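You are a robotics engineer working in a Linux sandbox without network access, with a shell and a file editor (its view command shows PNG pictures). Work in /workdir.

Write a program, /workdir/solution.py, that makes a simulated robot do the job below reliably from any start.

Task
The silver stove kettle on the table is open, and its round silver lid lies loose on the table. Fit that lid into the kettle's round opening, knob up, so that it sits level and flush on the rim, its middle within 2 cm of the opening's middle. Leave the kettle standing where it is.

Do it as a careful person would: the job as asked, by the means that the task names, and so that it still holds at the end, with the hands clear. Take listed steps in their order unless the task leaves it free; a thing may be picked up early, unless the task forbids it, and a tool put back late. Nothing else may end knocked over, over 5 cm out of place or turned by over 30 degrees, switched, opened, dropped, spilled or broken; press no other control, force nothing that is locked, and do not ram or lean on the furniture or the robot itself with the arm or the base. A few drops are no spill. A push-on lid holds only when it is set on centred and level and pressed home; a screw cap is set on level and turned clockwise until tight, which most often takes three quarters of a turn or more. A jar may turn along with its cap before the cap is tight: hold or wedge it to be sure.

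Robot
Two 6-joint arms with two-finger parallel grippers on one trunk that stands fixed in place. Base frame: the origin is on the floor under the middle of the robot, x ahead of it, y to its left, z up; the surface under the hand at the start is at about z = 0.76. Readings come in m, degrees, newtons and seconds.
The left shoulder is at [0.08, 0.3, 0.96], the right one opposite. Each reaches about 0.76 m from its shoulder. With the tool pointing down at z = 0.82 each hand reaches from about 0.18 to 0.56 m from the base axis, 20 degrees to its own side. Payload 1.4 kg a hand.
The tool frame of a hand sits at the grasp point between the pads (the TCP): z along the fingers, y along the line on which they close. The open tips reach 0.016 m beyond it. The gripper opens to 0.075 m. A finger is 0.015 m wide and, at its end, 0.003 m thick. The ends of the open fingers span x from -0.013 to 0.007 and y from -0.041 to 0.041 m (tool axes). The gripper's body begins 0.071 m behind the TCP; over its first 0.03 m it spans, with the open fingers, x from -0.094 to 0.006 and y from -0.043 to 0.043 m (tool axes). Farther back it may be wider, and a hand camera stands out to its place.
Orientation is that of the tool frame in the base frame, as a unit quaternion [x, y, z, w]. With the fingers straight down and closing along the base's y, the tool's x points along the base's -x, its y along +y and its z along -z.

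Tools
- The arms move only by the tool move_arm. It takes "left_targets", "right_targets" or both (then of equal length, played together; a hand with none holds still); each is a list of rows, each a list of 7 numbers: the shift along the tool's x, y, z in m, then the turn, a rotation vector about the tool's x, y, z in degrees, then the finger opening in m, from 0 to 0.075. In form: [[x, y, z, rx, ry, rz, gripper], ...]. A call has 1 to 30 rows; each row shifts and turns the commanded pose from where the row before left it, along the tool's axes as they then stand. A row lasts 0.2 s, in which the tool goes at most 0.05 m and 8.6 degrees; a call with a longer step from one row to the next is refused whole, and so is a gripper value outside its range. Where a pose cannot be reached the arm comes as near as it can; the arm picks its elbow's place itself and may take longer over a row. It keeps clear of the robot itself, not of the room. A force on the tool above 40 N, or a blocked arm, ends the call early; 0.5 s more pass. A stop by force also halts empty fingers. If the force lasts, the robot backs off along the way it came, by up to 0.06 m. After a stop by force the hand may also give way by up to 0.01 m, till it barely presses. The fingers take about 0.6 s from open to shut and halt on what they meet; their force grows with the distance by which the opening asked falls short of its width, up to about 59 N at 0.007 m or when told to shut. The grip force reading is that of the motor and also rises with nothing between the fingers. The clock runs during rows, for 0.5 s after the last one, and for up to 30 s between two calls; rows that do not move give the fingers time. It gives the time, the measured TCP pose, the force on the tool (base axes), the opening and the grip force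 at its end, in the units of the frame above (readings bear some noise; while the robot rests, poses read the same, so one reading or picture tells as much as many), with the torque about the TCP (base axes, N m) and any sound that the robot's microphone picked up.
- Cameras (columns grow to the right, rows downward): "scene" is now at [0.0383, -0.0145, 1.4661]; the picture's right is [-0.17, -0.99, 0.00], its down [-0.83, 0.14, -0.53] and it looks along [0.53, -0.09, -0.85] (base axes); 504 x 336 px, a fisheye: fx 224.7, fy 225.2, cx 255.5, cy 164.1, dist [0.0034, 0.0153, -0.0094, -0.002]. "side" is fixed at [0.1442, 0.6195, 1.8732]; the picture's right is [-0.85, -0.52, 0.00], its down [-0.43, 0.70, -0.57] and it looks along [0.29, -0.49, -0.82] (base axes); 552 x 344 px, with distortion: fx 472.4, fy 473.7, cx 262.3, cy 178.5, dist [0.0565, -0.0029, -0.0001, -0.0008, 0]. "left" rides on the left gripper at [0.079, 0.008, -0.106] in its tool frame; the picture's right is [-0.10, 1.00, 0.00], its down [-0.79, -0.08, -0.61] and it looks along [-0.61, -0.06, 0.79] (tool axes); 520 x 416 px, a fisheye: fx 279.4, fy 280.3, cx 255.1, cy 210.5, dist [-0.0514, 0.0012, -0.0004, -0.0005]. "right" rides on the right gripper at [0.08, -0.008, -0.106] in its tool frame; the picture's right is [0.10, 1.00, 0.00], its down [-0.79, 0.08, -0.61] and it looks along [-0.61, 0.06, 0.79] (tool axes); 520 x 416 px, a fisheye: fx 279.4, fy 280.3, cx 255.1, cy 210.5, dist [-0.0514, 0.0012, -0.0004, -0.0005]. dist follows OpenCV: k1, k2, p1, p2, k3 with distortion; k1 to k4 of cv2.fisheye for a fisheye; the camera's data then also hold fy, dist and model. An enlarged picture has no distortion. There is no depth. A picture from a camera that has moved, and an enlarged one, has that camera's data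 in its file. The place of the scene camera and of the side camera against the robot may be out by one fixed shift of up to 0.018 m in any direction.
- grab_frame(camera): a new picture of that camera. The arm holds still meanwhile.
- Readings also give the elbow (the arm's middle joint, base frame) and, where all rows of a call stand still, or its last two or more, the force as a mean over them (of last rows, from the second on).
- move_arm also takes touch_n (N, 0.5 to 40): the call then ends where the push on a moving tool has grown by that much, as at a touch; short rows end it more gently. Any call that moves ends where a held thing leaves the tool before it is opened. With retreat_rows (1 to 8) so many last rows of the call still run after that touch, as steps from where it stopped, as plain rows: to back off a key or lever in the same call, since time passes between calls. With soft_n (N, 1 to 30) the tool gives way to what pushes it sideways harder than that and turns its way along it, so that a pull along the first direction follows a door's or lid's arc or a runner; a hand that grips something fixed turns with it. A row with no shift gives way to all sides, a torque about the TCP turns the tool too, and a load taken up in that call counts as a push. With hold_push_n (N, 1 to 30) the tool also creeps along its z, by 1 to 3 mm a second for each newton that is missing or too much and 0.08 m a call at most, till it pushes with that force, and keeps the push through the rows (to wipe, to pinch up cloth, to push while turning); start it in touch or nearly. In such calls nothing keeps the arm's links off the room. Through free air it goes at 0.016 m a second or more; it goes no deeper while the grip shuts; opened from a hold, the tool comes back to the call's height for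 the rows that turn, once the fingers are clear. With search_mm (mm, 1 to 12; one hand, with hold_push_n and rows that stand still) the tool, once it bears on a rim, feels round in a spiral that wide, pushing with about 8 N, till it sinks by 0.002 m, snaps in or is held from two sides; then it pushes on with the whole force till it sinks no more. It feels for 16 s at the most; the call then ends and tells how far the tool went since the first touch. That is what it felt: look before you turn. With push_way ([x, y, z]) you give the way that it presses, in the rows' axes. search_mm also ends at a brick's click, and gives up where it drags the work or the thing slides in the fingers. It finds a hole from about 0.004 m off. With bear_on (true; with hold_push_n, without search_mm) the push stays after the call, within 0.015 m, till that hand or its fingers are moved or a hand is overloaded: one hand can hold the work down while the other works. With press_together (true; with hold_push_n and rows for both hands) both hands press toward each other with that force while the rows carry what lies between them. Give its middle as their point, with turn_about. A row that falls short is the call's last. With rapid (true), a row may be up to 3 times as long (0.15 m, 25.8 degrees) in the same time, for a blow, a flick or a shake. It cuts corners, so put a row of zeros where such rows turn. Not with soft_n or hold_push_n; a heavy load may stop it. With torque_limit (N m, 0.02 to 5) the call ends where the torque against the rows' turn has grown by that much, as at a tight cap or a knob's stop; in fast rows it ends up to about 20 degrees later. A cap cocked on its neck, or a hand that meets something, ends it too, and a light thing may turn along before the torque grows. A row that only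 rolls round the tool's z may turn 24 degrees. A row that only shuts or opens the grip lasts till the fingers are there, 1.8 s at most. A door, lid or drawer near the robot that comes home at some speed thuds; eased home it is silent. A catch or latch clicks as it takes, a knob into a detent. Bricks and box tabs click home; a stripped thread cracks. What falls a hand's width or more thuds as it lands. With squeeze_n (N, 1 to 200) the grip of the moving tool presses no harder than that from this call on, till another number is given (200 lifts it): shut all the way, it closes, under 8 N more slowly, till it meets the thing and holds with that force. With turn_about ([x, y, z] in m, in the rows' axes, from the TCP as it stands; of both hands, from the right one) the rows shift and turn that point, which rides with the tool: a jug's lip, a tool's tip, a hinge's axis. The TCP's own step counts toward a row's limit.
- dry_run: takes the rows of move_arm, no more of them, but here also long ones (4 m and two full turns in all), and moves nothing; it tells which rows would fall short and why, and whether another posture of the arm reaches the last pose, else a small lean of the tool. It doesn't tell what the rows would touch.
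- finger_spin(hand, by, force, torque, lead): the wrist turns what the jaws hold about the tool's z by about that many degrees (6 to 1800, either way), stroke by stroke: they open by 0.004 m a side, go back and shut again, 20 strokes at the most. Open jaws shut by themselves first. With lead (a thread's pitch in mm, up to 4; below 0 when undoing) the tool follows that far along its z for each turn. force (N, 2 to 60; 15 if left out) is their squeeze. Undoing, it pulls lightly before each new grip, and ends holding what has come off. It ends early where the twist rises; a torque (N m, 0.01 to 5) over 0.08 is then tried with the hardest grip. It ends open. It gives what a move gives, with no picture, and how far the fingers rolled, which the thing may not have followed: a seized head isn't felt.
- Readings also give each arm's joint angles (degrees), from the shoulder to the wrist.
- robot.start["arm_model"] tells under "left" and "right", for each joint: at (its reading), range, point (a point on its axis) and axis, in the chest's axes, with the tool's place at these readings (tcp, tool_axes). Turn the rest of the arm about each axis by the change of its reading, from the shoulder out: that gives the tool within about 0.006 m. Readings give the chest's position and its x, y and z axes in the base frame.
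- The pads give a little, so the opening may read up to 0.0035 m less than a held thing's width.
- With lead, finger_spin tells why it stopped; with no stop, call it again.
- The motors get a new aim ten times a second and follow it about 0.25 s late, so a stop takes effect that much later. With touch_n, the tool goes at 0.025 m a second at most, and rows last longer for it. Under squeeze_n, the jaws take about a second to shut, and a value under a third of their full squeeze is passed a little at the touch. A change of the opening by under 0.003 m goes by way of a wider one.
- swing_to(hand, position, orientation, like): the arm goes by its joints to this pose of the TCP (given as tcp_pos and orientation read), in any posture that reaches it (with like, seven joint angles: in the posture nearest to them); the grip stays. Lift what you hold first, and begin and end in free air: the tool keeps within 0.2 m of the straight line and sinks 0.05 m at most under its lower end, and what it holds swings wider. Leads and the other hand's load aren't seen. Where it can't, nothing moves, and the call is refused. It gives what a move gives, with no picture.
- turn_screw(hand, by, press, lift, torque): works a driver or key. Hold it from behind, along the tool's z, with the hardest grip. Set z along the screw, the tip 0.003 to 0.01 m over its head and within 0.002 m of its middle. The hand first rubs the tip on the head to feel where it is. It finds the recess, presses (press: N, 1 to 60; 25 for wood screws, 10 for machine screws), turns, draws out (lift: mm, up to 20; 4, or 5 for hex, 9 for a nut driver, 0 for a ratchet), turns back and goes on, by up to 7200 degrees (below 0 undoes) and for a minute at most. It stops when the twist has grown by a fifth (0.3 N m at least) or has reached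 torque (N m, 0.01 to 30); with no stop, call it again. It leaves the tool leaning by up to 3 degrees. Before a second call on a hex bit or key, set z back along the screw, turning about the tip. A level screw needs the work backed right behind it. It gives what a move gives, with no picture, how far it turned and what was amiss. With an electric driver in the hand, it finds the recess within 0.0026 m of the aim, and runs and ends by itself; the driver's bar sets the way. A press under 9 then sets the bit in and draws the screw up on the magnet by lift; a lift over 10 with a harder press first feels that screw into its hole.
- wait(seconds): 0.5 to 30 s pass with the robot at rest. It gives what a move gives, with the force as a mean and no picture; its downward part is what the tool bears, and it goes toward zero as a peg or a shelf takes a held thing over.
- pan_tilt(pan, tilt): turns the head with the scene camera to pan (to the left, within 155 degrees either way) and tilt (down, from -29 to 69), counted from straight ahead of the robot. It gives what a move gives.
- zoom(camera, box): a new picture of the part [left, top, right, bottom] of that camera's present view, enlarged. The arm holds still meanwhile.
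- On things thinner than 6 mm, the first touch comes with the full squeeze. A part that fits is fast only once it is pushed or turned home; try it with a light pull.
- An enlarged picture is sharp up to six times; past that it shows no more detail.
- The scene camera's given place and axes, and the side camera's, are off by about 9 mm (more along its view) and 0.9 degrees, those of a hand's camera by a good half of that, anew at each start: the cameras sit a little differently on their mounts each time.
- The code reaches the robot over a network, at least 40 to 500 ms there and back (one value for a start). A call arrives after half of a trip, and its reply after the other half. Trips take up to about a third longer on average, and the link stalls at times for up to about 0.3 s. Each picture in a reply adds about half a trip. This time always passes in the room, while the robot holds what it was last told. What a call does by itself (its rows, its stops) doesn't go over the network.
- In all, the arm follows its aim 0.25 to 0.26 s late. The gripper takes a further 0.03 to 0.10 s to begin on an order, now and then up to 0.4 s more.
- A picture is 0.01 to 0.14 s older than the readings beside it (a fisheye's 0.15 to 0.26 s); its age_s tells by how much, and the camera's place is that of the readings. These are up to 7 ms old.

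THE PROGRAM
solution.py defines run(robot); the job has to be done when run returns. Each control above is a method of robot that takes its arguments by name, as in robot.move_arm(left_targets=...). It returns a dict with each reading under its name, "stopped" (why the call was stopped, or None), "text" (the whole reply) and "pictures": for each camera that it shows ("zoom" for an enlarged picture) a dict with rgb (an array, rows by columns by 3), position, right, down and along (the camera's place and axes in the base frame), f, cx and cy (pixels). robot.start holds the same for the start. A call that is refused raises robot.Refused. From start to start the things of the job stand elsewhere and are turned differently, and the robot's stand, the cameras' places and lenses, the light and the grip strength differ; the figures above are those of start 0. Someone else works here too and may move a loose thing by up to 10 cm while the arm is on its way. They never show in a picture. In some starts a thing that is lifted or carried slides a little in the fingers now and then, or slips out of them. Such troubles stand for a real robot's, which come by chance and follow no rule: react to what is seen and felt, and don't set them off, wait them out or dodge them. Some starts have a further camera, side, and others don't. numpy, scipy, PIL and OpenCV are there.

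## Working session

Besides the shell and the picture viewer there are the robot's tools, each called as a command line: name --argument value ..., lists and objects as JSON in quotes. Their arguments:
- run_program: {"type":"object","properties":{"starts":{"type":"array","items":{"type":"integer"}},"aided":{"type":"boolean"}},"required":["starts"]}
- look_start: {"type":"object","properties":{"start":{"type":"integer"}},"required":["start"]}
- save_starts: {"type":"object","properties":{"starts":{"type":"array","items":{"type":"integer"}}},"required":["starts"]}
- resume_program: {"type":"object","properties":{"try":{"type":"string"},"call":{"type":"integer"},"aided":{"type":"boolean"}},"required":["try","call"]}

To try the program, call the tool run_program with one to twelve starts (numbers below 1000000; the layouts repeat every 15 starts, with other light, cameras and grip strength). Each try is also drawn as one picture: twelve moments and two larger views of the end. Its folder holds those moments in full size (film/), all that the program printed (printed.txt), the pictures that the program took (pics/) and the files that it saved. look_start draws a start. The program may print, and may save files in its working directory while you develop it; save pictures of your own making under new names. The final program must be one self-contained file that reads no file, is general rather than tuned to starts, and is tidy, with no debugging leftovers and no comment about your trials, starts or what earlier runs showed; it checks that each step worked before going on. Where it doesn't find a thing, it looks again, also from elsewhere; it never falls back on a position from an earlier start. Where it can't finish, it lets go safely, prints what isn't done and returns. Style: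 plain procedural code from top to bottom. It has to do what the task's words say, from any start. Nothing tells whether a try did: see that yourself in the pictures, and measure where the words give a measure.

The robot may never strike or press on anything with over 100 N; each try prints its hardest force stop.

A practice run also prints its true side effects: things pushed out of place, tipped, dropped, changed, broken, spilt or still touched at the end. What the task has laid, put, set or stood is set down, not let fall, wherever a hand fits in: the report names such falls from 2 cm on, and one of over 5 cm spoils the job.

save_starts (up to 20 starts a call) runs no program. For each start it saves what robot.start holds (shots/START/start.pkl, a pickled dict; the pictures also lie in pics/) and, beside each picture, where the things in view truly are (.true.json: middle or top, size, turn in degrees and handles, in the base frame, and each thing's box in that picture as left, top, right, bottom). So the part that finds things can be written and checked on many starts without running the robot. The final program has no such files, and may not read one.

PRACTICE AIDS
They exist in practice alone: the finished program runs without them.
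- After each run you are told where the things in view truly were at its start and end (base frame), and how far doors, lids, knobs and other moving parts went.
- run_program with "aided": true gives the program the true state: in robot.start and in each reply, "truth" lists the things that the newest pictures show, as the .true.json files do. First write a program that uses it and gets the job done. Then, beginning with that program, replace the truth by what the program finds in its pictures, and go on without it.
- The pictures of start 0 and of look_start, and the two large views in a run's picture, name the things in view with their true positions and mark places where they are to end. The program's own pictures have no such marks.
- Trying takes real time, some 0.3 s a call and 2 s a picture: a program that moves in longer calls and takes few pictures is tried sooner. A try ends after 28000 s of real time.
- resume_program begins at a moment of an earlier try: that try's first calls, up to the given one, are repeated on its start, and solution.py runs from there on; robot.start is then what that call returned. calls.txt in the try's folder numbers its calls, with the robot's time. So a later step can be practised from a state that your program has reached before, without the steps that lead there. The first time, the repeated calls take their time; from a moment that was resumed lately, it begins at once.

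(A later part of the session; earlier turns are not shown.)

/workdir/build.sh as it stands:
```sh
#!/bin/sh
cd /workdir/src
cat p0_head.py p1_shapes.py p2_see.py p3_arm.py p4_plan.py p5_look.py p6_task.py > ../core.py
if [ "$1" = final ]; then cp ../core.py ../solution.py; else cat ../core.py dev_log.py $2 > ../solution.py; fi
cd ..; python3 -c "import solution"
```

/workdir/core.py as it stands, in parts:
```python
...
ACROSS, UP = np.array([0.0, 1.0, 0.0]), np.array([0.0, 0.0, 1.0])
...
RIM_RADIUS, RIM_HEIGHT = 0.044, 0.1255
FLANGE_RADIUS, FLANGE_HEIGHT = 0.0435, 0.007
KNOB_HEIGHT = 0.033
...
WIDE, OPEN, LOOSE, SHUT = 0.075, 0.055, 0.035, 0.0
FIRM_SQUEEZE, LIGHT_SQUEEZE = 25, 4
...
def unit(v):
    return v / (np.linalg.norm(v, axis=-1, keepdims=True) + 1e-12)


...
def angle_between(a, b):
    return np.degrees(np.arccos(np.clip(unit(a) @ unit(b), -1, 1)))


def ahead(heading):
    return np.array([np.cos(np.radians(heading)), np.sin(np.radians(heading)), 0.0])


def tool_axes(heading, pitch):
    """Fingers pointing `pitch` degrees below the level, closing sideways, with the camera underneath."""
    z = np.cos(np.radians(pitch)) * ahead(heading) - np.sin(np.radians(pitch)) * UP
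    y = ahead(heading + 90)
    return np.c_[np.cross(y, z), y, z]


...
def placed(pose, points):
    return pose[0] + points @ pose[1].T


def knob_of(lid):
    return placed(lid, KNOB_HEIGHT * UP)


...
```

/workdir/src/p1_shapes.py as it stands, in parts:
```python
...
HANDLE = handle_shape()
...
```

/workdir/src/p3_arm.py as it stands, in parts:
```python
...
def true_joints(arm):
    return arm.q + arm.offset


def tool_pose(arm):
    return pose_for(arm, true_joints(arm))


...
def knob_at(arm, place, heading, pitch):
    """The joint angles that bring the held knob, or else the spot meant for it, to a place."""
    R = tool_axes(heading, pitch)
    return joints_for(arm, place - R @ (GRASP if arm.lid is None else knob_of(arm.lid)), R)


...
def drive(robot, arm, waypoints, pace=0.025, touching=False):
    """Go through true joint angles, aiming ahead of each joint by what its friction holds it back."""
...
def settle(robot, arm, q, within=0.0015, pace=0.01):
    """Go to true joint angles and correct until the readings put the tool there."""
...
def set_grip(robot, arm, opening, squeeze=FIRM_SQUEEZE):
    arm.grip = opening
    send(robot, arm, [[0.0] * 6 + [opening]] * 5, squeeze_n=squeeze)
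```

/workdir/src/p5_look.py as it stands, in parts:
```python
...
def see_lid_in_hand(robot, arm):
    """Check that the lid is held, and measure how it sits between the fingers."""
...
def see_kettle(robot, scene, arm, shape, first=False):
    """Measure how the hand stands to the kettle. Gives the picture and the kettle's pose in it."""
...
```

```bash
cd /workdir; cat src/p5_look.py src/p6_task.py src/dev_log.py
```

```text
# ---------------------------------------------------------------- looking

def standing(pose):
    """The nearest pose that stands upright on the table."""
    return np.r_[pose[0][:2], TABLE], turn(np.arctan2(pose[1][1, 0], pose[1][0, 0]) * UP)


def grown(points, margin):
    return (points[:, None] + corners(*[[-margin, margin]] * 3)).reshape(-1, 3)


def is_coloured(pic, lid):
    """Whether a lid is much redder than the table round it, as earthenware is and steel is not."""
    redness = []
    for radius in (0.028, 0.075):
        u, v, _ = in_view(pic, project(pic, placed(lid, circle(radius, 0.01, 40))))
        red, _, blue = np.median(pic["rgb"][v, u], 0) + 5
        redness.append(red / blue)
    return redness[0] > 1.3 * redness[1]


def lid_fit(kettle, lid):
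    """How a lid sits on the kettle: metres off the middle, metres above its seat, and degrees of tilt."""
    seat = placed(inverse(kettle), placed(lid, FLANGE_HEIGHT * UP))
    return np.hypot(*seat[:2]), seat[2] - RIM_HEIGHT, angle_between(kettle[1][:, 2], lid[1][:, 2])


def seated_lid(kettle):
    return placed(kettle, (RIM_HEIGHT - FLANGE_HEIGHT) * UP), kettle[1]


def survey(robot, scene):
    """Find the kettle, its lid and what else lies about with the head's camera."""
    holding = any(arm.lid is not None for arm in scene.arms.values())
    middle = np.array([0.54, 0.03, TABLE]), np.eye(3)
    for pan, tilt, leftward in ((2, 55, 0), (22, 58, 0.2), (-20, 58, -0.2), (2, 62, 0)):
        robot.pan_tilt(pan=pan, tilt=tilt)
        lens = robot.grab_frame(camera="scene")["pictures"]["scene"]
        lens = dict(lens, pose=camera_pose(lens))
        guess = middle[0] + leftward * ACROSS, middle[1]
        wide = zoom_on(robot, "scene", lens, guess[0] + corners([-0.26, 0, 0.26], [-0.44, 0, 0.44], [0]))
        rough, _ = locate(wide, KETTLE_FROM_ABOVE, guess, [0.24, 0.42, 0, 0, 0, 180], 50000, 0.012, [1, 1, 0.01, 0.6, 0.6, 360])
        close = zoom_on(robot, "scene", lens, grown(placed(rough, KETTLE_HULL), 0.03))
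        kettle, support = max((locate(close, KETTLE_FROM_ABOVE, (rough[0], turn(half * np.pi * UP) @ rough[1]),
                                      [0.015, 0.015, 0.015, 1.5, 1.5, 6], 1000, 0.004) for half in (0, 1)), key=lambda fit: fit[1])
        if support < 0.45:
            continue
        scene.kettle, scene.lid, scene.others = standing(kettle), None, []
        hide(wide, placed(kettle, KETTLE_HULL))
        for shape in (LID_FROM_ABOVE, SMALL_LID, LID_FROM_ABOVE):
            if shape is LID_FROM_ABOVE and (holding or scene.lid is not None):
                continue
            flat = np.r_[guess[0][:2], kettle[0][2]], guess[1]
            lid, support = locate(wide, shape, flat, [0.28, 0.45, 0, 0, 0, 0], 30000, 0.005, [1, 1, 0.005, 0.6, 0.6, 0.6])
            hide(wide, placed(lid, LID_HULL))
            if support > 0.35 and is_coloured(wide, lid):
                scene.others.append(standing(lid)[0])
            elif support > 0.4 and shape is LID_FROM_ABOVE:
                near = zoom_on(robot, "scene", lens, grown(placed(lid, LID_HULL), 0.03))
                lid, support = locate(near, shape, lid, [0.015, 0.015, 0.01, 2, 2, 0.1], 1500, 0.003)
                scene.lid = standing(lid) if support > 0.55 else None
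        scene.wall = max([scene.kettle[0][0] + 0.11] + [place[0] + 0.05 for place in scene.others]
                         + ([] if scene.lid is None else [scene.lid[0][0] + 0.07]))
        if holding or scene.lid is not None:
            return
        lid, support = locate(close, LID_FROM_ABOVE, seated_lid(kettle), [0.02, 0.02, 0.012, 18, 18, 0.1], 6000, 0.003)
        if support > 0.5:
            scene.lid = compose(scene.kettle, compose(inverse(kettle), lid))
            return
    raise Setback("the head's camera does not find the " + ("kettle" if scene.kettle is None else "lid"))


def hand_picture(robot, arm, points, fingers=True):
    """What a hand's camera sees of some points, placed where the hand is believed to be."""
    tool = tool_pose(arm)
    pic = zoom_on(robot, arm.side, dict(arm.lens, pose=compose(tool, arm.mount)), points)
    for s in (-1, 1) * fingers:
        hide(pic, placed(tool, (FINGER_HULL + arm.width / 2 * ACROSS) * [1, s, 1]))
    return pic


def calibrate_camera(robot, arm):
    """Learn from its own fingertips how a hand's camera sits on the hand."""
    tool = tool_pose(arm)
    pic = hand_picture(robot, arm, placed(tool, corners([0.01], [-0.058, 0.058], [-0.02, 0.035])), fingers=False)
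    seen, support = locate(pic, finger_shape(arm.width), tool, [0.013] * 3 + [0] * 3, 5000, 0.002, [0.005] * 3 + [0.5] * 3)
    if support < 0.55:
        raise Setback(f"the {arm.side} camera does not make out its fingers")
    arm.mount, arm.calibrated = compose(inverse(seen), pic["pose"]), True


def reconcile(arm, expected, seen, doubt):
    """Share the gap between where a thing was expected and where it is seen between the thing, which may be
    off by `doubt`, and the arm's joints, which are never quite where they read. Gives the thing's pose."""
    q, relative = true_joints(arm), compose(inverse(tool_pose(arm)), seen)
    poses = [compose(pose_for(arm, q + step), relative) for step in 1e-3 * np.eye(6)] + [expected]
    gaps = np.array([np.r_[p - seen[0], turn_vector(R @ seen[1].T)] for p, R in poses])
    A, play = gaps[:6].T / 1e-3, np.radians(1.5) ** 2
    doubt = doubt * np.repeat([1, np.pi / 180], 3)
    arm.offset = arm.offset + play * A.T @ np.linalg.solve(play * A @ A.T + np.diag(doubt ** 2), gaps[6])
    return compose(tool_pose(arm), relative)


def see_lid_on_table(robot, scene, arm, near):
    """Update the lid's place from the hand's camera. Gives how far from the expected place it was."""
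    expected = scene.lid
    for reach, height, tilt, count, play in ((0.012, 0.008, 3, 2000, 0.003), (0.04, 0.025, 6, 12000, 0.004),
                                             (0.13, 0.02, 4, 50000, 0.005))[not near:]:
        pic = hand_picture(robot, arm, grown(placed(expected, LID_HULL), height) + corners([0], [0], [0])
                           if reach < 0.02 else expected[0] + np.vstack([circle(0.06 + reach, z) for z in (-0.02, 0.06)]))
        seen, support = locate(pic, LID_FROM_SIDE, expected, [reach, reach, height, tilt, tilt, 0.1], count, play)
        if support > 0.5 and not is_coloured(pic, seen):
            moved = np.linalg.norm(knob_of(seen) - knob_of(expected))
            scene.lid = reconcile(arm, standing(expected), seen, [0.1, 0.1, 0.001, 0.5, 0.5, 90])
            return moved
    raise Setback("the lid is not where it was")


def see_lid_in_hand(robot, arm):
    """Check that the lid is held, and measure how it sits between the fingers."""
    if arm.width > 0.008:
        tool = tool_pose(arm)
        expected = compose(tool, arm.lid)
        pic = hand_picture(robot, arm, grown(placed(expected, LID_HULL), 0.012))
        for reach, tilt, count in ((0.006, 6, 1500), (0.02, 35, 30000)):
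            seen, support = locate(pic, LID_FROM_SIDE, expected, [reach] * 3 + [tilt, tilt, 0.1], count, 0.003)
            if support > 0.5:
                arm.lid = compose(inverse(tool), seen)
                return
    else:
        arm.lid = None
    raise Setback("the lid is not held as it should be")


def kettle_picture(robot, scene, arm, margin):
    pic = hand_picture(robot, arm, grown(placed(scene.kettle, corners([-0.07, 0.07], [0], [0.115, 0.225])), margin))
    if arm.lid is not None:
        hide(pic, placed(compose(tool_pose(arm), arm.lid), LID_HULL))
    return pic


def see_kettle(robot, scene, arm, shape, first=False):
    """Measure how the hand stands to the kettle. Gives the picture and the kettle's pose in it."""
    reach, tilt, yaw, count, play = (0.045, 6, 8, 25000, 0.005) if first else (0.012, 1.5, 1.5, 1500, 0.003)
    pic = kettle_picture(robot, scene, arm, 0.6 * reach + 0.005)
    seen, support = locate(pic, shape, scene.kettle, [reach] * 3 + [tilt, tilt, yaw], count, play)
    if support < 0.55:
        raise Setback("the kettle is not where it was")
    doubt = [0.015, 0.015, 0.001, 0.3, 0.3, 1] if first else [0.001, 0.001, 0.001, 0.2, 0.2, 0.2]
    scene.kettle = reconcile(arm, standing(scene.kettle), seen, doubt)
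    return pic, seen


def see_lid_on_kettle(robot, scene, arm, first=False):
    """Measure with the hand's camera where the lid lies on the kettle."""
    pic, kettle = see_kettle(robot, scene, arm, HANDLE, first)
    fits = [locate(pic, LID_TOP, seated_lid(kettle), span, count, 0.003) for span, count in
            (([0.003, 0.003, 0.003, 2, 2, 0.1], 500), ([0.02, 0.02, 0.015, 20, 20, 0.1], 20000))]
    lid, support = max(fits, key=lambda fit: fit[1])
    if support < 0.45:
        raise Setback("the lid is not seen on the kettle")
    scene.lid = compose(scene.kettle, compose(inverse(kettle), lid))


# ---------------------------------------------------------------- the steps of the job

def clear_view(robot, scene):
    """Lift both hands off the table and take them aside, where the head's camera sees past them."""
    for arm in scene.arms.values():
        p, R = tool_pose(arm)
        drive(robot, arm, [joints_for(arm, p + shift, R) for shift in ([-0.05, 0, 0.06], [-0.125, 0, 0.09])]
              + [rest_joints(arm)], pace=0.035)


def withdraw(robot, scene, arm):
    """Back out the way the hand came in, and go to rest."""
    while arm.way_out:
        drive(robot, arm, [arm.way_out.pop()], pace=0.012)
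    if np.abs(true_joints(arm) - rest_joints(arm)).max() > 0.1:
        travel(robot, scene, arm, rest_joints(arm))


def choose_arm(scene):
    """The arm with the best way to the seat among those that can take the lid."""
    options = []
    for arm in scene.arms.values():
        entry, room = plan_entry(scene, arm), plan_pick(scene, arm, scene.lid)[0]
        if min(entry.room, room) > 0:
            options.append((entry.merit - np.exp(-room / 3) - 0.2 * abs(scene.lid[0][1] - arm.base[1]), arm))
    if not options:
        raise Setback("neither arm reaches both the lid and the kettle's opening")
    return max(options, key=lambda option: option[0])[1]


def close_on_knob(robot, scene, arm):
    lid = compose(inverse(tool_pose(arm)), scene.lid)
    set_grip(robot, arm, SHUT)
    if not 0.017 < arm.width < 0.027:
        set_grip(robot, arm, OPEN)
        raise Setback("the fingers missed the knob")
    arm.lid, scene.lid = (lid[0] - knob_of(lid)[1] * ACROSS, lid[1]), None


def take_lid(robot, scene, arm):
    """Close in on the knob in three stages, with a look at each, and lift the lid."""
    set_grip(robot, arm, OPEN)
    stage, heading = 0, None
    for _ in range(14):
        if stage == 0:
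            room, heading = plan_pick(scene, arm, scene.lid, heading)
            if room < 0:
                raise Setback(f"the lid lies out of the {arm.side} arm's reach")
        postures = pick_postures(arm, scene.lid, heading)
        if stage == 0:
            travel(robot, scene, arm, postures[0])
        else:
            arm.way_out = postures[:1]
            settle(robot, arm, postures[stage], within=(0.004, 0.0015)[stage - 1])
        moved = see_lid_on_table(robot, scene, arm, near=stage > 0)
        miss = placed(inverse(tool_pose(arm)), knob_of(scene.lid)) - GRASP
        if moved > (0.045, 0.012, 0.008)[stage]:
            while arm.way_out:
                drive(robot, arm, [arm.way_out.pop()], pace=0.012)
            stage = 0
        elif stage < 2:
            stage += 1
        elif np.abs(miss * [1, 0.6, 1]).max() < 0.0025:
            close_on_knob(robot, scene, arm)
            p, R = tool_pose(arm)
            drive(robot, arm, [joints_for(arm, p + 0.035 * UP, R)], pace=0.008)
            arm.way_out = []
            see_lid_in_hand(robot, arm)
            return
    raise Setback("the fingers do not get round the knob")


def hinge_path(scene, arm, entry):
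    """Knob places from above the opening down to the seat, with the lid's low side kept against the rim."""
    axis = tool_axes(entry.heading, entry.pitch) @ arm.lid[1][:, 2]
    tilt, uphill = angle_between(axis, UP), -unit(axis * [1, 1, 0])
    t = np.radians(tilt) * np.array([1, 1, 0.75, 0.5, 0.25, 0])
    out = FLANGE_RADIUS * np.cos(t) - (KNOB_HEIGHT - FLANGE_HEIGHT) * np.sin(t) - RIM_RADIUS
    up = FLANGE_RADIUS * np.sin(t) + (KNOB_HEIGHT - FLANGE_HEIGHT) * np.cos(t) + RIM_HEIGHT
    out += min(tilt / 10, 1) * np.array([0.001, 0.001, -0.001, -0.0025, -0.003, -0.002])
    up[0], up[-1] = hover_height(tilt), up[-1] - 0.002
    middle = placed(scene.kettle, RIM_HEIGHT * UP) - RIM_HEIGHT * UP
    return middle + out[:, None] * uphill + up[:, None] * UP


def bring_lid(robot, scene, arm):
    """Carry the lid to the kettle and in under the handle. Gives the way in."""
    entry = plan_entry(scene, arm)
    if entry.room < 0:
        raise Setback(f"the {arm.side} arm has no way in under the handle")
    travel(robot, scene, arm, entry.look)
    see_lid_in_hand(robot, arm)
    see_kettle(robot, scene, arm, OPEN_KETTLE, first=True)
    settle(robot, arm, plan_entry(scene, arm, entry.heading).look, within=0.004)
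    see_kettle(robot, scene, arm, OPEN_KETTLE)
    entry = plan_entry(scene, arm, entry.heading)
    if entry.room < 0:
        raise Setback(f"the {arm.side} arm has no way in under the handle")
    arm.way_out = [entry.look]
    settle(robot, arm, entry.before, within=0.003)
    see_lid_in_hand(robot, arm)
    see_kettle(robot, scene, arm, HANDLE)
    return entry


def seat_lid(robot, scene, arm, entry):
    """Line the lid up over the opening, hinge it down, let go and back out."""
    for _ in range(5):
        hover = hinge_path(scene, arm, entry)[0]
        q = knob_at(arm, hover, entry.heading, entry.pitch)
        arm.way_out = [entry.look, entry.before, q]
        settle(robot, arm, q, within=0.001, pace=0.006)
        see_kettle(robot, scene, arm, HANDLE)
        miss = placed(tool_pose(arm), knob_of(arm.lid)) - hinge_path(scene, arm, entry)[0]
        if np.linalg.norm(miss * [1, 1, 0.6]) < 0.002:
            break
    path = hinge_path(scene, arm, entry)
    set_grip(robot, arm, SHUT, LIGHT_SQUEEZE)
    drive(robot, arm, [knob_at(arm, place, entry.heading, entry.pitch) for place in path[1:]], pace=0.003, touching=True)
    see_kettle(robot, scene, arm, HANDLE)
    arm.aim, last = arm.aim, placed(tool_pose(arm), knob_of(arm.lid))
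    way_out = [knob_at(arm, last - back * ahead(entry.heading) + up * UP, entry.heading, entry.pitch)
               for back, up in ((0.04, 0.01), (0.02, 0.004), (0.003, 0.002))]
    set_grip(robot, arm, LOOSE)
    arm.lid, arm.way_out = None, [entry.look, entry.before] + way_out
    drive(robot, arm, arm.way_out[::-1], pace=0.008)
    arm.way_out = []


def is_flush(scene):
    off, above, tilt = lid_fit(scene.kettle, scene.lid)
    return off < 0.006 and above < 0.0025 and tilt < 3.5


def run(robot):
    scene = SimpleNamespace(arms={side: new_arm(robot.start, side) for side in ("left", "right")}, kettle=None, lid=None)
    clear_view(robot, scene)
    for arm in scene.arms.values():
        calibrate_camera(robot, arm)
    for _ in range(4):
        try:
            survey(robot, scene)
            if scene.lid is not None and scene.lid[0][2] > TABLE + 0.05:
                print("on kettle", lid_fit(scene.kettle, scene.lid))
                return
            if scene.lid is not None:
                arm = choose_arm(scene)
                take_lid(robot, scene, arm)
            entry = bring_lid(robot, scene, arm)
            seat_lid(robot, scene, arm, entry)
            see_lid_on_kettle(robot, scene, arm)
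            print("hand sees", lid_fit(scene.kettle, scene.lid))
        except (Setback, robot.Refused) as trouble:
            print("Setback:", trouble)
        withdraw(robot, scene, arm)


# ---- development logging (not part of the final program)
import pickle as _pk, traceback as _tb
_S = dict(truth={}, t=0, fits=[], log=[], n=0, reply=None)
np.set_printoptions(linewidth=200, suppress=True, precision=1)
def _log(*a):
    _S["log"].append("%5.1f " % _S["t"] + " ".join(str(x) for x in a))
class _Proxy:
    def __init__(s, r): s._r = r; s.start = r.start; s.Refused = r.Refused
    def __getattr__(s, k):
        def f(**kw):
            r = getattr(s._r, k)(**kw); _S["n"] += 1
            _S["t"] = r.get("time", _S["t"])
            for t in r.get("truth") or []: _S["truth"][t["name"]] = t
            if k == "move_arm": _S["reply"] = r
            if r.get("stopped") or "sound" in r["text"] or "reach" in r["text"]: _log("!!", k, r.get("stopped"), [l for l in r["text"].split("\n") if "sound" in l or "reach" in l])
            return r
        return f
def _rel(scene):
    T = _S["truth"]
    if "stove kettle" not in T or "stove kettle lid" not in T: return None
    return np.array(T["stove kettle lid"]["handles"][0]) - np.r_[T["stove kettle"]["handles"][0][:2], TABLE]
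def _name(shape):
    return ([k for k, v in globals().items() if v is shape and k.isupper()] + ["fingers"])[0]
_locate = locate
def locate(pic, shape, guess, span, count, play, doubt=None):
    pose, s = _locate(pic, shape, guess, span, count, play, doubt)
    _log("   fit#%d call %d" % (len(_S["fits"]), _S["n"]), _name(shape), "%.2f" % s, 1000 * (pose[0] - guess[0]), np.degrees(turn_vector(pose[1] @ guess[1].T)))
    _S["fits"].append(dict(pic={k: (cv2.imencode(".png", v)[1] if k in ("rgb", "hidden") else v) for k, v in pic.items()}, shape=_name(shape), guess=guess, span=span, count=count, play=play, doubt=doubt, pose=pose, support=s, truth=dict(_S["truth"])))
    return pose, s
def _wrap(name, after=None):
    fn = globals()[name]
    def g(*a, **k):
        if after is None: _log(name)
        r = fn(*a, **k)
        if after: after(r, *a, **k)
        return r
    globals()[name] = g
def _frame(arm):
    z = tool_pose(arm)[1][:, 2]; f = unit(z * [1, 1, 0]); return np.array([f, np.cross(UP, f), UP])
def _after_kettle(r, robot, scene, arm, *a, **k):
    F = _frame(arm); o = ["offset", np.degrees(arm.offset)]
    if arm.lid is not None:
        b = placed(tool_pose(arm), knob_of(arm.lid)) - (placed(scene.kettle, RIM_HEIGHT * UP) - RIM_HEIGHT * UP); o += ["knob believed", 1000 * F @ b]
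        if _rel(scene) is not None: o += ["true-believed", 1000 * F @ (_rel(scene) - b), "tilt", _S["truth"]["stove kettle lid"]["tilt"], "/ %.0f" % angle_between((tool_pose(arm)[1] @ arm.lid[1])[:, 2], UP)]
    _log(" kettle:", *o)
_wrap("see_kettle", _after_kettle)
_wrap("see_lid_in_hand", lambda r, robot, arm: _log(" in hand: knob", 1000 * knob_of(arm.lid), "pitch %.1f roll %.1f" % (np.degrees(np.arctan2(-arm.lid[1][2, 2], -arm.lid[1][0, 2])), np.degrees(arm.lid[1][1, 2])), "w", arm.width))
_wrap("see_lid_on_table", lambda r, robot, scene, arm, near: _log(" on table: moved %.0f" % (1000 * r), "knob in tool", 1000 * placed(inverse(tool_pose(arm)), knob_of(scene.lid)), "offset", np.degrees(arm.offset), _S["truth"].get("stove kettle lid", {}).get("handles")))
_wrap("drive", lambda r, robot, arm, w, *a, **k: _log("   drive", arm.side[0], len(w), "miss", 1000 * _frame(arm) @ (tool_pose(arm)[0] - pose_for(arm, w[-1])[0]), "F", _S["reply"][arm.side + "_force"]))
_wrap("plan_entry", lambda e, scene, arm, *a: _log(" entry", arm.side, "h %.0f p %d room %.1f merit %.2f" % (e.heading, e.pitch, e.room, e.merit)))
_wrap("set_grip", lambda r, robot, arm, *a: _log(" grip", a, arm.width, _S["reply"][arm.side + "_grip_force"], None if _rel(0) is None else (1000 * _frame(arm) @ _rel(0), _S["truth"]["stove kettle lid"]["tilt"])))
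_wrap("see_lid_on_kettle", lambda r, robot, scene, arm, *a, **k: _log(" on kettle:", np.array(lid_fit(scene.kettle, scene.lid)) * [1000, 1000, 1]))
for _n in ("survey", "take_lid", "bring_lid", "seat_lid", "withdraw"): _wrap(_n)
_run, _print = run, print
def print(*a):
    _log(*a); _print(*a)
def run(robot):
    try: _run(_Proxy(robot))
    except Exception: print(_tb.format_exc()[-700:])
    open("log.txt", "w").write("\n".join(_S["log"]) + "\n"); _pk.dump(_S["fits"], open("fits.pkl", "wb"))
```

```bash
cd /workdir; python3 - <<'E'
import re
s=open('src/p6_task.py').read()
a=s.index('def hinge_path'); b=s.index('def bring_lid')
s=s[:a]+'''def lid_slope(arm):
    """The held lid's tilt in degrees and the level direction toward its high side."""
    axis = (tool_pose(arm)[1] @ arm.lid[1])[:, 2]
    return angle_between(axis, UP), -unit(axis * [1, 1, 0])


def hinged_knob(scene, tilt, uphill):
    """Where the knob is when the lid's low side rests on the rim with its flange just inside."""
    c, s, stem = np.cos(np.radians(tilt)), np.sin(np.radians(tilt)), KNOB_HEIGHT - FLANGE_HEIGHT
    return (placed(scene.kettle, RIM_HEIGHT * UP) + (FLANGE_RADIUS * c - stem * s - RIM_RADIUS - 0.002) * uphill
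            + (FLANGE_RADIUS * s + stem * c) * UP)


'''+s[b:]
a=s.index('def seat_lid'); b=s.index('def is_flush')
s=s[:a]+'''def held_knob(arm):
    return placed(tool_pose(arm), knob_of(arm.lid))


def line_up(robot, scene, arm, entry):
    """Bring the lid's low side over the rim and then close above it."""
    for gap, within in ((0.014, 0.003), (0.014, 0.002), (0.006, 0.0013), (0.006, 0.0013), (0.006, 0.0015), (0.006, 0.002)):
        axis = tool_axes(entry.heading, entry.pitch) @ arm.lid[1][:, 2]
        slope = angle_between(axis, UP), -unit(axis * [1, 1, 0])
        q = knob_at(arm, hinged_knob(scene, *slope) + gap * UP, entry.heading, entry.pitch)
        if gap > 0.01:
            arm.way_out = [entry.look, entry.before, q]
        settle(robot, arm, q, within=0.7 * within, pace=0.006)
        see_kettle(robot, scene, arm, HANDLE)
        miss = held_knob(arm) - hinged_knob(scene, *slope) - gap * UP
        if gap < 0.01 and np.linalg.norm(miss * [1, 1, 0.4]) < within:
            return


def hinge_down(robot, scene, arm, entry):
    """Press the knob down in small steps, moving it on only as far as the lid is seen to have swung."""
    set_grip(robot, arm, SHUT, LIGHT_SQUEEZE)
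    tilt, uphill = lid_slope(arm)
    press = 0.003
    for _ in range(12):
        place = hinged_knob(scene, max(tilt - 3, 0), uphill)
        place[2] = min(place[2], held_knob(arm)[2]) - press
        height = held_knob(arm)[2]
        drive(robot, arm, [knob_at(arm, place, entry.heading, entry.pitch)], pace=0.003, touching=True)
        see_lid_in_hand(robot, arm)
        see_kettle(robot, scene, arm, HANDLE)
        slope, way = lid_slope(arm)
        tilt = slope * (way @ uphill)
        if height - held_knob(arm)[2] < 0.002:
            if tilt < 2.5 or press > 0.011:
                return
            press += 0.003


def let_go(robot, arm, entry):
    knob = held_knob(arm)
    way_out = [knob_at(arm, knob - back * ahead(entry.heading) + up * UP, entry.heading, entry.pitch)
               for back, up in ((0.04, 0.01), (0.02, 0.004), (0.003, 0.002))]
    drive(robot, arm, [true_joints(arm)], touching=True)
    set_grip(robot, arm, LOOSE)
    arm.lid, arm.way_out = None, [entry.look, entry.before] + way_out
    drive(robot, arm, arm.way_out[::-1], pace=0.008)
    arm.way_out = []


def seat_lid(robot, scene, arm, entry):
    line_up(robot, scene, arm, entry)
    hinge_down(robot, scene, arm, entry)
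    let_go(robot, arm, entry)


'''+s[b:]
open('src/p6_task.py','w').write(s)
s=open('src/dev_log.py').read()
s=s.replace('("survey", "take_lid", "bring_lid", "seat_lid", "withdraw")','("survey", "take_lid", "bring_lid", "line_up", "hinge_down", "let_go", "withdraw")')
open('src/dev_log.py','w').write(s)
E
./build.sh
```

```text
(no output)
```

run_program --starts '[2,3,4,5]' --aided true

```text
start 2: the program ran to its end; ended at 140 s after 75 calls; force stops 0; side effects: none; picture: runs/017_start2/film.png
truly, at the start (base frame, m): stove kettle lid middle [0.423, -0.201, 0.778], turned 3.0 degrees; stove kettle middle [0.588, 0.092, 0.872], turned -82.0 degrees; teapot lid middle [0.589, -0.24, 0.78], turned 90.0 degrees
truly, at the end (base frame, m): stove kettle lid middle [0.589, 0.076, 0.897], turned -41.0 degrees; stove kettle middle [0.588, 0.092, 0.872], turned -82.0 degrees; teapot lid middle [0.589, -0.24, 0.78], turned 90.0 degrees
hand sees (np.float64(0.0005307782440934094), np.float64(0.0005122096501355977), np.float64(0.2770731078753794))
on kettle (np.float64(0.007502646068524217), np.float64(-0.002661511537528971), np.float64(1.774934856472051))

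start 3: the program ran to its end; ended at 148 s after 73 calls; force stops 0; side effects: stove kettle lid was dropped, not set down; picture: runs/017_start3/film.png
truly, at the start (base frame, m): stove kettle lid middle [0.426, -0.263, 0.778], turned 33.0 degrees; stove kettle middle [0.516, -0.02, 0.872], turned 99.0 degrees; teapot lid middle [0.669, -0.24, 0.78], turned 90.0 degrees
truly, at the end (base frame, m): stove kettle lid middle [0.401, -0.37, 0.778], turned 44.0 degrees; stove kettle middle [0.516, -0.02, 0.872], turned 99.0 degrees; teapot lid middle [0.669, -0.24, 0.78], turned 90.0 degrees
Setback: the lid is not held as it should be
Setback: the lid is not held as it should be
Setback: the lid is not held as it should be
^^^^^^^^^^^^^^^^^^^^^^^^^^^^
  File "solution.py", line 526, in travel
    drive(robot, arm, route(arm, true_joints(arm), goal, surroundings(scene, arm)))
    ~~~~~^^^^^^^^^^^^^^^^^^^^^^^^^^^^^^^^^^^^^^^^^^^^^^^^^^^^^^^^^^^^^^^^^^^^^^^^^^
  File "solution.py", line 973, in g
    r = fn(*a, **k)
  File "solution.py", line 422, in drive
    send(robot, arm, rows[i:i + 30])
    ~~~~^^^^^^^^^^^^^^^^^^^^^^^^^^^^
  File "solution.py", line 407, in send
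    raise Setback(f"the {arm.side} arm stopped short ({reply['stopped'] or 'out of reach'})")
<run_path>.Setback: the right arm stopped short (stopped in row 19 (right hand): the held thing left the tool; the commanded pose is now the measured one)

start 4: the program ran to its end; ended at 133 s after 78 calls; force stops 0; side effects: none; picture: runs/017_start4/film.png
truly, at the start (base frame, m): stove kettle lid middle [0.42, -0.054, 0.778], turned 175.0 degrees; stove kettle middle [0.511, 0.164, 0.872], turned 167.0 degrees; teapot lid middle [0.594, -0.19, 0.78], turned 90.0 degrees
truly, at the end (base frame, m): stove kettle lid middle [0.495, 0.168, 0.897], turned -140.0 degrees; stove kettle middle [0.511, 0.164, 0.872], turned 167.0 degrees; teapot lid middle [0.594, -0.19, 0.78], turned 90.0 degrees
hand sees (np.float64(0.0012083896560007292), np.float64(0.0007495718424585518), np.float64(3.5969279981621556))
on kettle (np.float64(0.0049432755557858275), np.float64(-0.0033985440630078245), np.float64(1.313521549490187))

start 5: the program ran to its end; ended at 161 s after 84 calls; force stops 0; side effects: stove kettle lid is still touched; picture: runs/017_start5/film.png
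truly, at the start (base frame, m): stove kettle lid middle [0.464, -0.192, 0.778], turned -101.0 degrees; stove kettle middle [0.483, 0.089, 0.872], turned -110.0 degrees; teapot lid middle [0.721, -0.19, 0.78], turned 90.0 degrees
truly, at the end (base frame, m): stove kettle lid middle [0.292, 0.427, 0.978], turned -15.0 degrees; stove kettle middle [0.483, 0.089, 0.872], turned -110.0 degrees
Setback: the lid is not held as it should be
Setback: the lid is not held as it should be
Setback: the lid is not held as it should be
Setback: the lid is not held as it should be
```

```bash
cd /workdir; sed -n '/line_up/,$p' runs/017_start2/log.txt; echo ------; sed -n '/line_up/,$p' runs/017_start4/log.txt | grep -v fit#
```

```text
 60.5 line_up
 65.2    drive r 1 miss [0.  1.4 2.4] F [-2.6, -2.5, -0.2]
 66.5    drive r 1 miss [ 0.6 -0.8 -1.8] F [-2.3, -1.9, -0.7]
 66.5    fit#18 call 33 HANDLE 0.91 [-0.  -0.8 -2.9] [-0.2 -0.3 -0.3]
 66.5  kettle: offset [ 0.1  2.7 -0.7  0.4  0.7  3. ] knob believed [-20.   -0.5 184.9] true-believed [1.7 0.1 1.1] tilt 28 / 30
 69.0    drive r 1 miss [0.4 1.5 1.5] F [0.4, 0.6, 0.6]
 70.4    drive r 1 miss [-0.3  0.2 -1.4] F [0.0, 0.9, 0.7]
 72.2    drive r 1 miss [ 0.2 -1.4 -0.5] F [2.5, 2.0, -1.8]
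 73.8    drive r 1 miss [-0.2  1.4  1. ] F [0.7, 0.1, -3.5]
 75.9    drive r 1 miss [-1.3 -1.4 -3.1] F [1.2, 0.7, 0.9]
 75.9    fit#19 call 39 HANDLE 0.91 [-0.4  1.3  0.3] [ 0.1 -0.2 -0.1]
 75.9  kettle: offset [-0.1  2.6 -0.9  0.9  1.   2.9] knob believed [-21.6  -2.2 180.5] true-believed [1.1 0.3 1.5] tilt 28 / 30
 78.2    drive r 1 miss [-0.1 -0.4  2.2] F [-2.6, -3.7, 0.8]
 79.7    drive r 1 miss [-0.1 -0.4 -1.8] F [-4.8, -4.3, 1.7]
 81.5    drive r 1 miss [1.2 0.8 2.6] F [0.9, 0.3, -2.6]
 82.9    drive r 1 miss [0.  0.9 0.8] F [3.8, 3.6, -1.4]
 84.3    drive r 1 miss [ 0.1 -0.8 -1. ] F [4.3, 3.7, -2.7]
 84.3    fit#20 call 45 HANDLE 0.90 [-0.4  0.8  1.2] [ 0.1  0.  -0. ]
 84.3  kettle: offset [-0.2  2.7 -0.9  0.8  1.1  3. ] knob believed [-21.   -1.3 173.6] true-believed [0.6 0.3 1.4] tilt 28 / 30
 86.7    drive r 1 miss [-0.5 -0.2 -0.5] F [3.1, 3.2, -1.6]
 86.7    fit#21 call 47 HANDLE 0.91 [-1.2  1.4  0.1] [ 0.1  0.  -0. ]
 86.7  kettle: offset [-0.3  2.7 -0.8  0.7  1.3  3.2] knob believed [-21.1  -1.1 175.3] true-believed [0.8 1.1 1.7] tilt 29 / 30
 89.3    drive r 1 miss [ 0.2 -0.9 -0.4] F [-2.6, -3.5, -0.6]
 89.3    fit#22 call 49 HANDLE 0.90 [-0.2 -0.2 -1. ] [-0.   0.  -0.1]
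 89.3  kettle: offset [-0.4  2.6 -0.9  0.8  1.4  3.2] knob believed [-21.   -0.6 176.4] true-believed [0.8 0.5 1.6] tilt 29 / 30
 89.3 hinge_down
 92.2  grip (0.0, 4) 0.0224 7.3 (array([-19.1,   0.9, 179. ]), 29)
 94.4    drive r 1 miss [ 0.7 -0.7  4. ] F [-2.0, -1.7, 0.5]
 94.4    fit#23 call 52 LID_FROM_SIDE 0.80 [-0.1  0.1 -0.1] [0.3 0.2 0. ]
 94.4  in hand: knob [-0.7  0.1  3.8] pitch 36.9 roll 0.1 w 0.0224
 94.4    fit#24 call 53 HANDLE 0.89 [ 0.6 -1.3 -0.3] [ 0.   0.  -0.1]
 94.4  kettle: offset [-0.2  2.6 -1.   0.8  1.4  3.2] knob believed [-19.3   0.8 170. ] true-believed [1.3 0.8 2. ] tilt 29 / 31
 98.3    drive r 1 miss [0.1 0.9 3. ] F [-4.4, -4.0, 0.3]
 98.3    fit#25 call 55 LID_FROM_SIDE 0.76 [-0.3 -0.  -0.1] [-0.1  0.7  0. ]
 98.3  in hand: knob [-0.8  0.1  3.9] pitch 36.2 roll 0.1 w 0.0224
 98.3    fit#26 call 56 HANDLE 0.90 [-0.1  0.5 -0. ] [ 0.1  0.  -0.1]
 98.3  kettle: offset [-0.2  2.6 -0.9  0.7  1.4  3.4] knob believed [-19.3   0.8 168.8] true-believed [1.4 0.9 1.2] tilt 28 / 30
102.4    drive r 1 miss [0.9 0.  4.4] F [-5.0, -5.1, 1.9]
102.4    fit#27 call 58 LID_FROM_SIDE 0.64 [ 0.4 -0.1  0.6] [-0.3 -0.7  0. ]
102.4  in hand: knob [-1.1  0.2  3.9] pitch 36.9 roll 0.5 w 0.0224
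102.4    fit#28 call 59 HANDLE 0.88 [ 0.3 -1.3 -0.4] [-0.   0.1 -0.2]
102.4  kettle: offset [-0.1  2.6 -0.9  0.6  1.5  3.4] knob believed [-18.1   1.3 167.4] true-believed [1.2 0.2 1.6] tilt 25 / 30
106.7    drive r 1 miss [1.4 2.6 8.5] F [0.6, 0.2, 2.3]
106.7    fit#29 call 61 LID_FROM_SIDE 0.60 [-0.3  0.2 -0. ] [0.7 1.  0. ]
106.7  in hand: knob [-1.4  0.1  4.1] pitch 36.0 roll -0.2 w 0.0224
106.7    fit#30 call 62 HANDLE 0.88 [-0.8  1.3  0.1] [ 0.   0.  -0.1]
106.7  kettle: offset [-0.3  2.6 -0.8  0.5  1.7  3.5] knob believed [-17.3   1.2 167. ] true-believed [1.4 1.2 1. ] tilt 25 / 30
111.3    drive r 1 miss [ 2.2 -0.4 10.3] F [-1.1, -1.4, 4.0]
111.3    fit#31 call 64 LID_FROM_SIDE 0.57 [-0.1  0.3  0.1] [0.8 0.8 0. ]
111.3  in hand: knob [-1.7 -0.1  4.3] pitch 35.3 roll -1.0 w 0.0224
111.3    fit#32 call 65 HANDLE 0.88 [-0.7 -0.4 -0.7] [ 0.   0.1 -0. ]
111.3  kettle: offset [-0.3  2.6 -0.9  0.4  1.7  3.6] knob believed [-16.3  -0.3 166.4] true-believed [0.3 1.6 0.6] tilt 23 / 30
111.3 let_go
114.9    drive r 1 miss [-0.3  0.6  0.2] F [-0.4, -0.2, 3.1]
117.0  grip (0.035,) 0.0355 0.1 (array([ -1. ,   0.1, 152. ]), 0)
123.8    drive r 5 miss [2.  2.2 7.4] F [3.0, 2.9, -0.2]
123.8    fit#33 call 69 HANDLE 0.94 [2.1 7.6 4.6] [ 0.1 -0.3  0.2]
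123.8  kettle: offset [-0.7  2.   0.6 -0.1  1.9  3.5]
123.8    fit#34 call 69 LID_TOP 0.80 [-0.4 -0.4  0.5] [-0.3  0.1  0. ]
123.8    fit#35 call 69 LID_TOP 0.78 [-1.5 -0.6  0.6] [-0.4  0.4  0. ]
123.8  on kettle: [0.5 0.5 0.3]
123.8 hand sees (np.float64(0.0005307782440934094), np.float64(0.0005122096501355977), np.float64(0.2770731078753794))
123.8 withdraw
133.9    drive r 1 miss [ 0.8 -1.   1.9] F [2.9, -0.1, 1.9]
133.9 survey
135.2    fit#36 call 74 KETTLE_FROM_ABOVE 0.52 [53.2 63.3  3.3] [ -0.1   0.3 -79.1]
135.2    fit#37 call 75 KETTLE_FROM_ABOVE 0.53 [-1.9 -1.7 -0.7] [-0.2  0.7 -0.9]
135.2    fit#38 call 75 KETTLE_FROM_ABOVE 0.51 [-1.  -2.2  0. ] [-0.1  0.7 -1.1]
135.2    fit#39 call 75 LID_FROM_ABOVE 0.30 [260.1 101.9   0. ] [-0.  0. -0.]
135.2    fit#40 call 75 SMALL_LID 0.43 [  52.5 -244.     0.1] [0. 0. 0.]
135.2    fit#41 call 75 LID_FROM_ABOVE 0.36 [173.2 173.   -0.1] [-0.  0. -0.]
135.2    fit#42 call 75 LID_FROM_ABOVE 0.62 [ 7.6  0.7 -2.8] [ 1.  -1.5  0. ]
135.2 on kettle (np.float64(0.007502646068524217), np.float64(-0.002661511537528971), np.float64(1.774934856472051))
------
 52.6 line_up
 56.8    drive r 1 miss [-1.5  1.7 -0. ] F [-4.2, -2.8, -0.1]
 58.1    drive r 1 miss [ 0.1 -0.5  0.5] F [-4.0, -3.6, -2.4]
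 58.1  kettle: offset [-0.6  1.3  0.3 -0.9  1.  -2.5] knob believed [-21.2  -0.3 184.8] true-believed [0.6 0.6 0.2] tilt 29 / 30
 60.2    drive r 1 miss [ 0.1 -1.6  2.8] F [-2.8, -2.4, 1.0]
 61.5    drive r 1 miss [ 0.1 -0.2  0.2] F [-2.9, -2.0, 0.0]
 61.5  kettle: offset [-0.4  1.2  0.3 -0.6  0.6 -2.5] knob believed [-20.    1.6 184.2] true-believed [0.1 0.1 0.8] tilt 29 / 30
 63.8    drive r 1 miss [ 1.5  0.5 -1.3] F [0.5, 0.8, 1.7]
 65.3    drive r 1 miss [ 0.5 -0.5 -2.1] F [3.1, 2.1, -0.9]
 66.6    drive r 1 miss [-0.6  0.4 -3.3] F [2.7, 2.8, -1.8]
 68.1    drive r 1 miss [ 0.4 -0.2 -0.8] F [-0.9, -0.1, -2.2]
 68.1  kettle: offset [-0.2  1.2  0.3 -0.4  0.5 -2.4] knob believed [-20.3   0.4 174.2] true-believed [0.7 0.2 0.8] tilt 29 / 30
 70.2    drive r 1 miss [0.7 0.8 0.1] F [4.5, 3.8, -1.9]
 71.7    drive r 1 miss [ 1.3 -1.6  3.8] F [-3.9, -2.8, 0.2]
 73.1    drive r 1 miss [ 0.6  2.6 -1.5] F [2.5, 1.6, -2.6]
 74.8    drive r 1 miss [-1.3 -0.1 -3. ] F [0.8, -0.1, 0.5]
 76.1    drive r 1 miss [-0.7 -0.3 -1.6] F [-0.6, -0.4, -0.3]
 76.1  kettle: offset [-0.3  1.1  0.2 -0.2  0.5 -2.5] knob believed [-22.2  -0.9 175. ] true-believed [0.9 0.  1. ] tilt 29 / 30
 76.1 hinge_down
 78.7  grip (0.0, 4) 0.0223 7.3 (array([-21.4,  -0.8, 177. ]), 29)
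 80.5    drive r 1 miss [ 0.6 -0.5  4.2] F [-1.5, -1.9, -0.6]
 80.5  in hand: knob [ 0.4 -0.1  4.8] pitch 36.6 roll -0.6 w 0.0223
 80.5  kettle: offset [-0.6  1.2 -0.  -0.   0.7 -2.3] knob believed [-19.5  -3.2 169.6] true-believed [ 0.7 -0.1  1.4] tilt 29 / 30
 83.7    drive r 1 miss [ 0.1 -1.6  3.4] F [1.2, -0.7, 1.0]
 83.7  in hand: knob [ 0.7 -0.1  4.3] pitch 35.5 roll -0.1 w 0.0223
 83.7  kettle: offset [-0.6  1.2 -0.1  0.2  0.8 -2.1] knob believed [-19.8  -2.4 168.8] true-believed [0.8 0.2 1.2] tilt 28 / 29
 87.1    drive r 1 miss [-1.2 -0.7  5.7] F [0.6, -0.1, 2.3]
 87.1  in hand: knob [ 0.6 -0.1  4.4] pitch 34.1 roll -0.4 w 0.0223
 87.1  kettle: offset [-0.6  1.2 -0.3  0.4  0.8 -2. ] knob believed [-19.1  -1.3 168.1] true-believed [0.9 0.3 0.9] tilt 27 / 28
 91.4    drive r 1 miss [ 0.5 -1.7  8.4] F [-4.1, -3.4, 1.4]
 91.4  in hand: knob [ 0.8 -0.3  3.8] pitch 34.7 roll -1.2 w 0.0223
 91.4  kettle: offset [-0.6  1.2 -0.2  0.5  0.9 -1.9] knob believed [-17.8  -1.5 166.7] true-believed [1.6 0.9 1.3] tilt 24 / 29
 95.2    drive r 1 miss [ 1.  -0.6 10.8] F [-1.2, -1.2, 2.5]
 95.2  in hand: knob [-1.2 -0.1  6.9] pitch 29.5 roll -1.2 w 0.0223
 95.2  kettle: offset [-0.7  1.1 -0.4  0.8  1.1 -1.7] knob believed [-13.8  -0.9 167.5] true-believed [-1.5  0.5 -0.5] tilt 23 / 24
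 95.2 let_go
 98.2    drive r 1 miss [ 0.1  0.1 -0.1] F [-1.6, -0.9, 2.8]
100.1  grip (0.035,) 0.0354 0.0 (array([  0.,   0., 152.]), 0)
106.6    drive r 5 miss [ 2.7 -1.4  5.4] F [4.0, 2.9, -1.0]
106.6  kettle: offset [-0.3  0.9 -0.1  0.9  0.7 -2. ]
106.6  on kettle: [1.2 0.7 3.6]
106.6 hand sees (np.float64(0.0012083896560007292), np.float64(0.0007495718424585518), np.float64(3.5969279981621556))
106.6 withdraw
114.7    drive r 1 miss [ 2.5 -1.4  0.6] F [2.4, 0.5, -0.5]
114.7 survey
128.9 on kettle (np.float64(0.0049432755557858275), np.float64(-0.0033985440630078245), np.float64(1.313521549490187))
```

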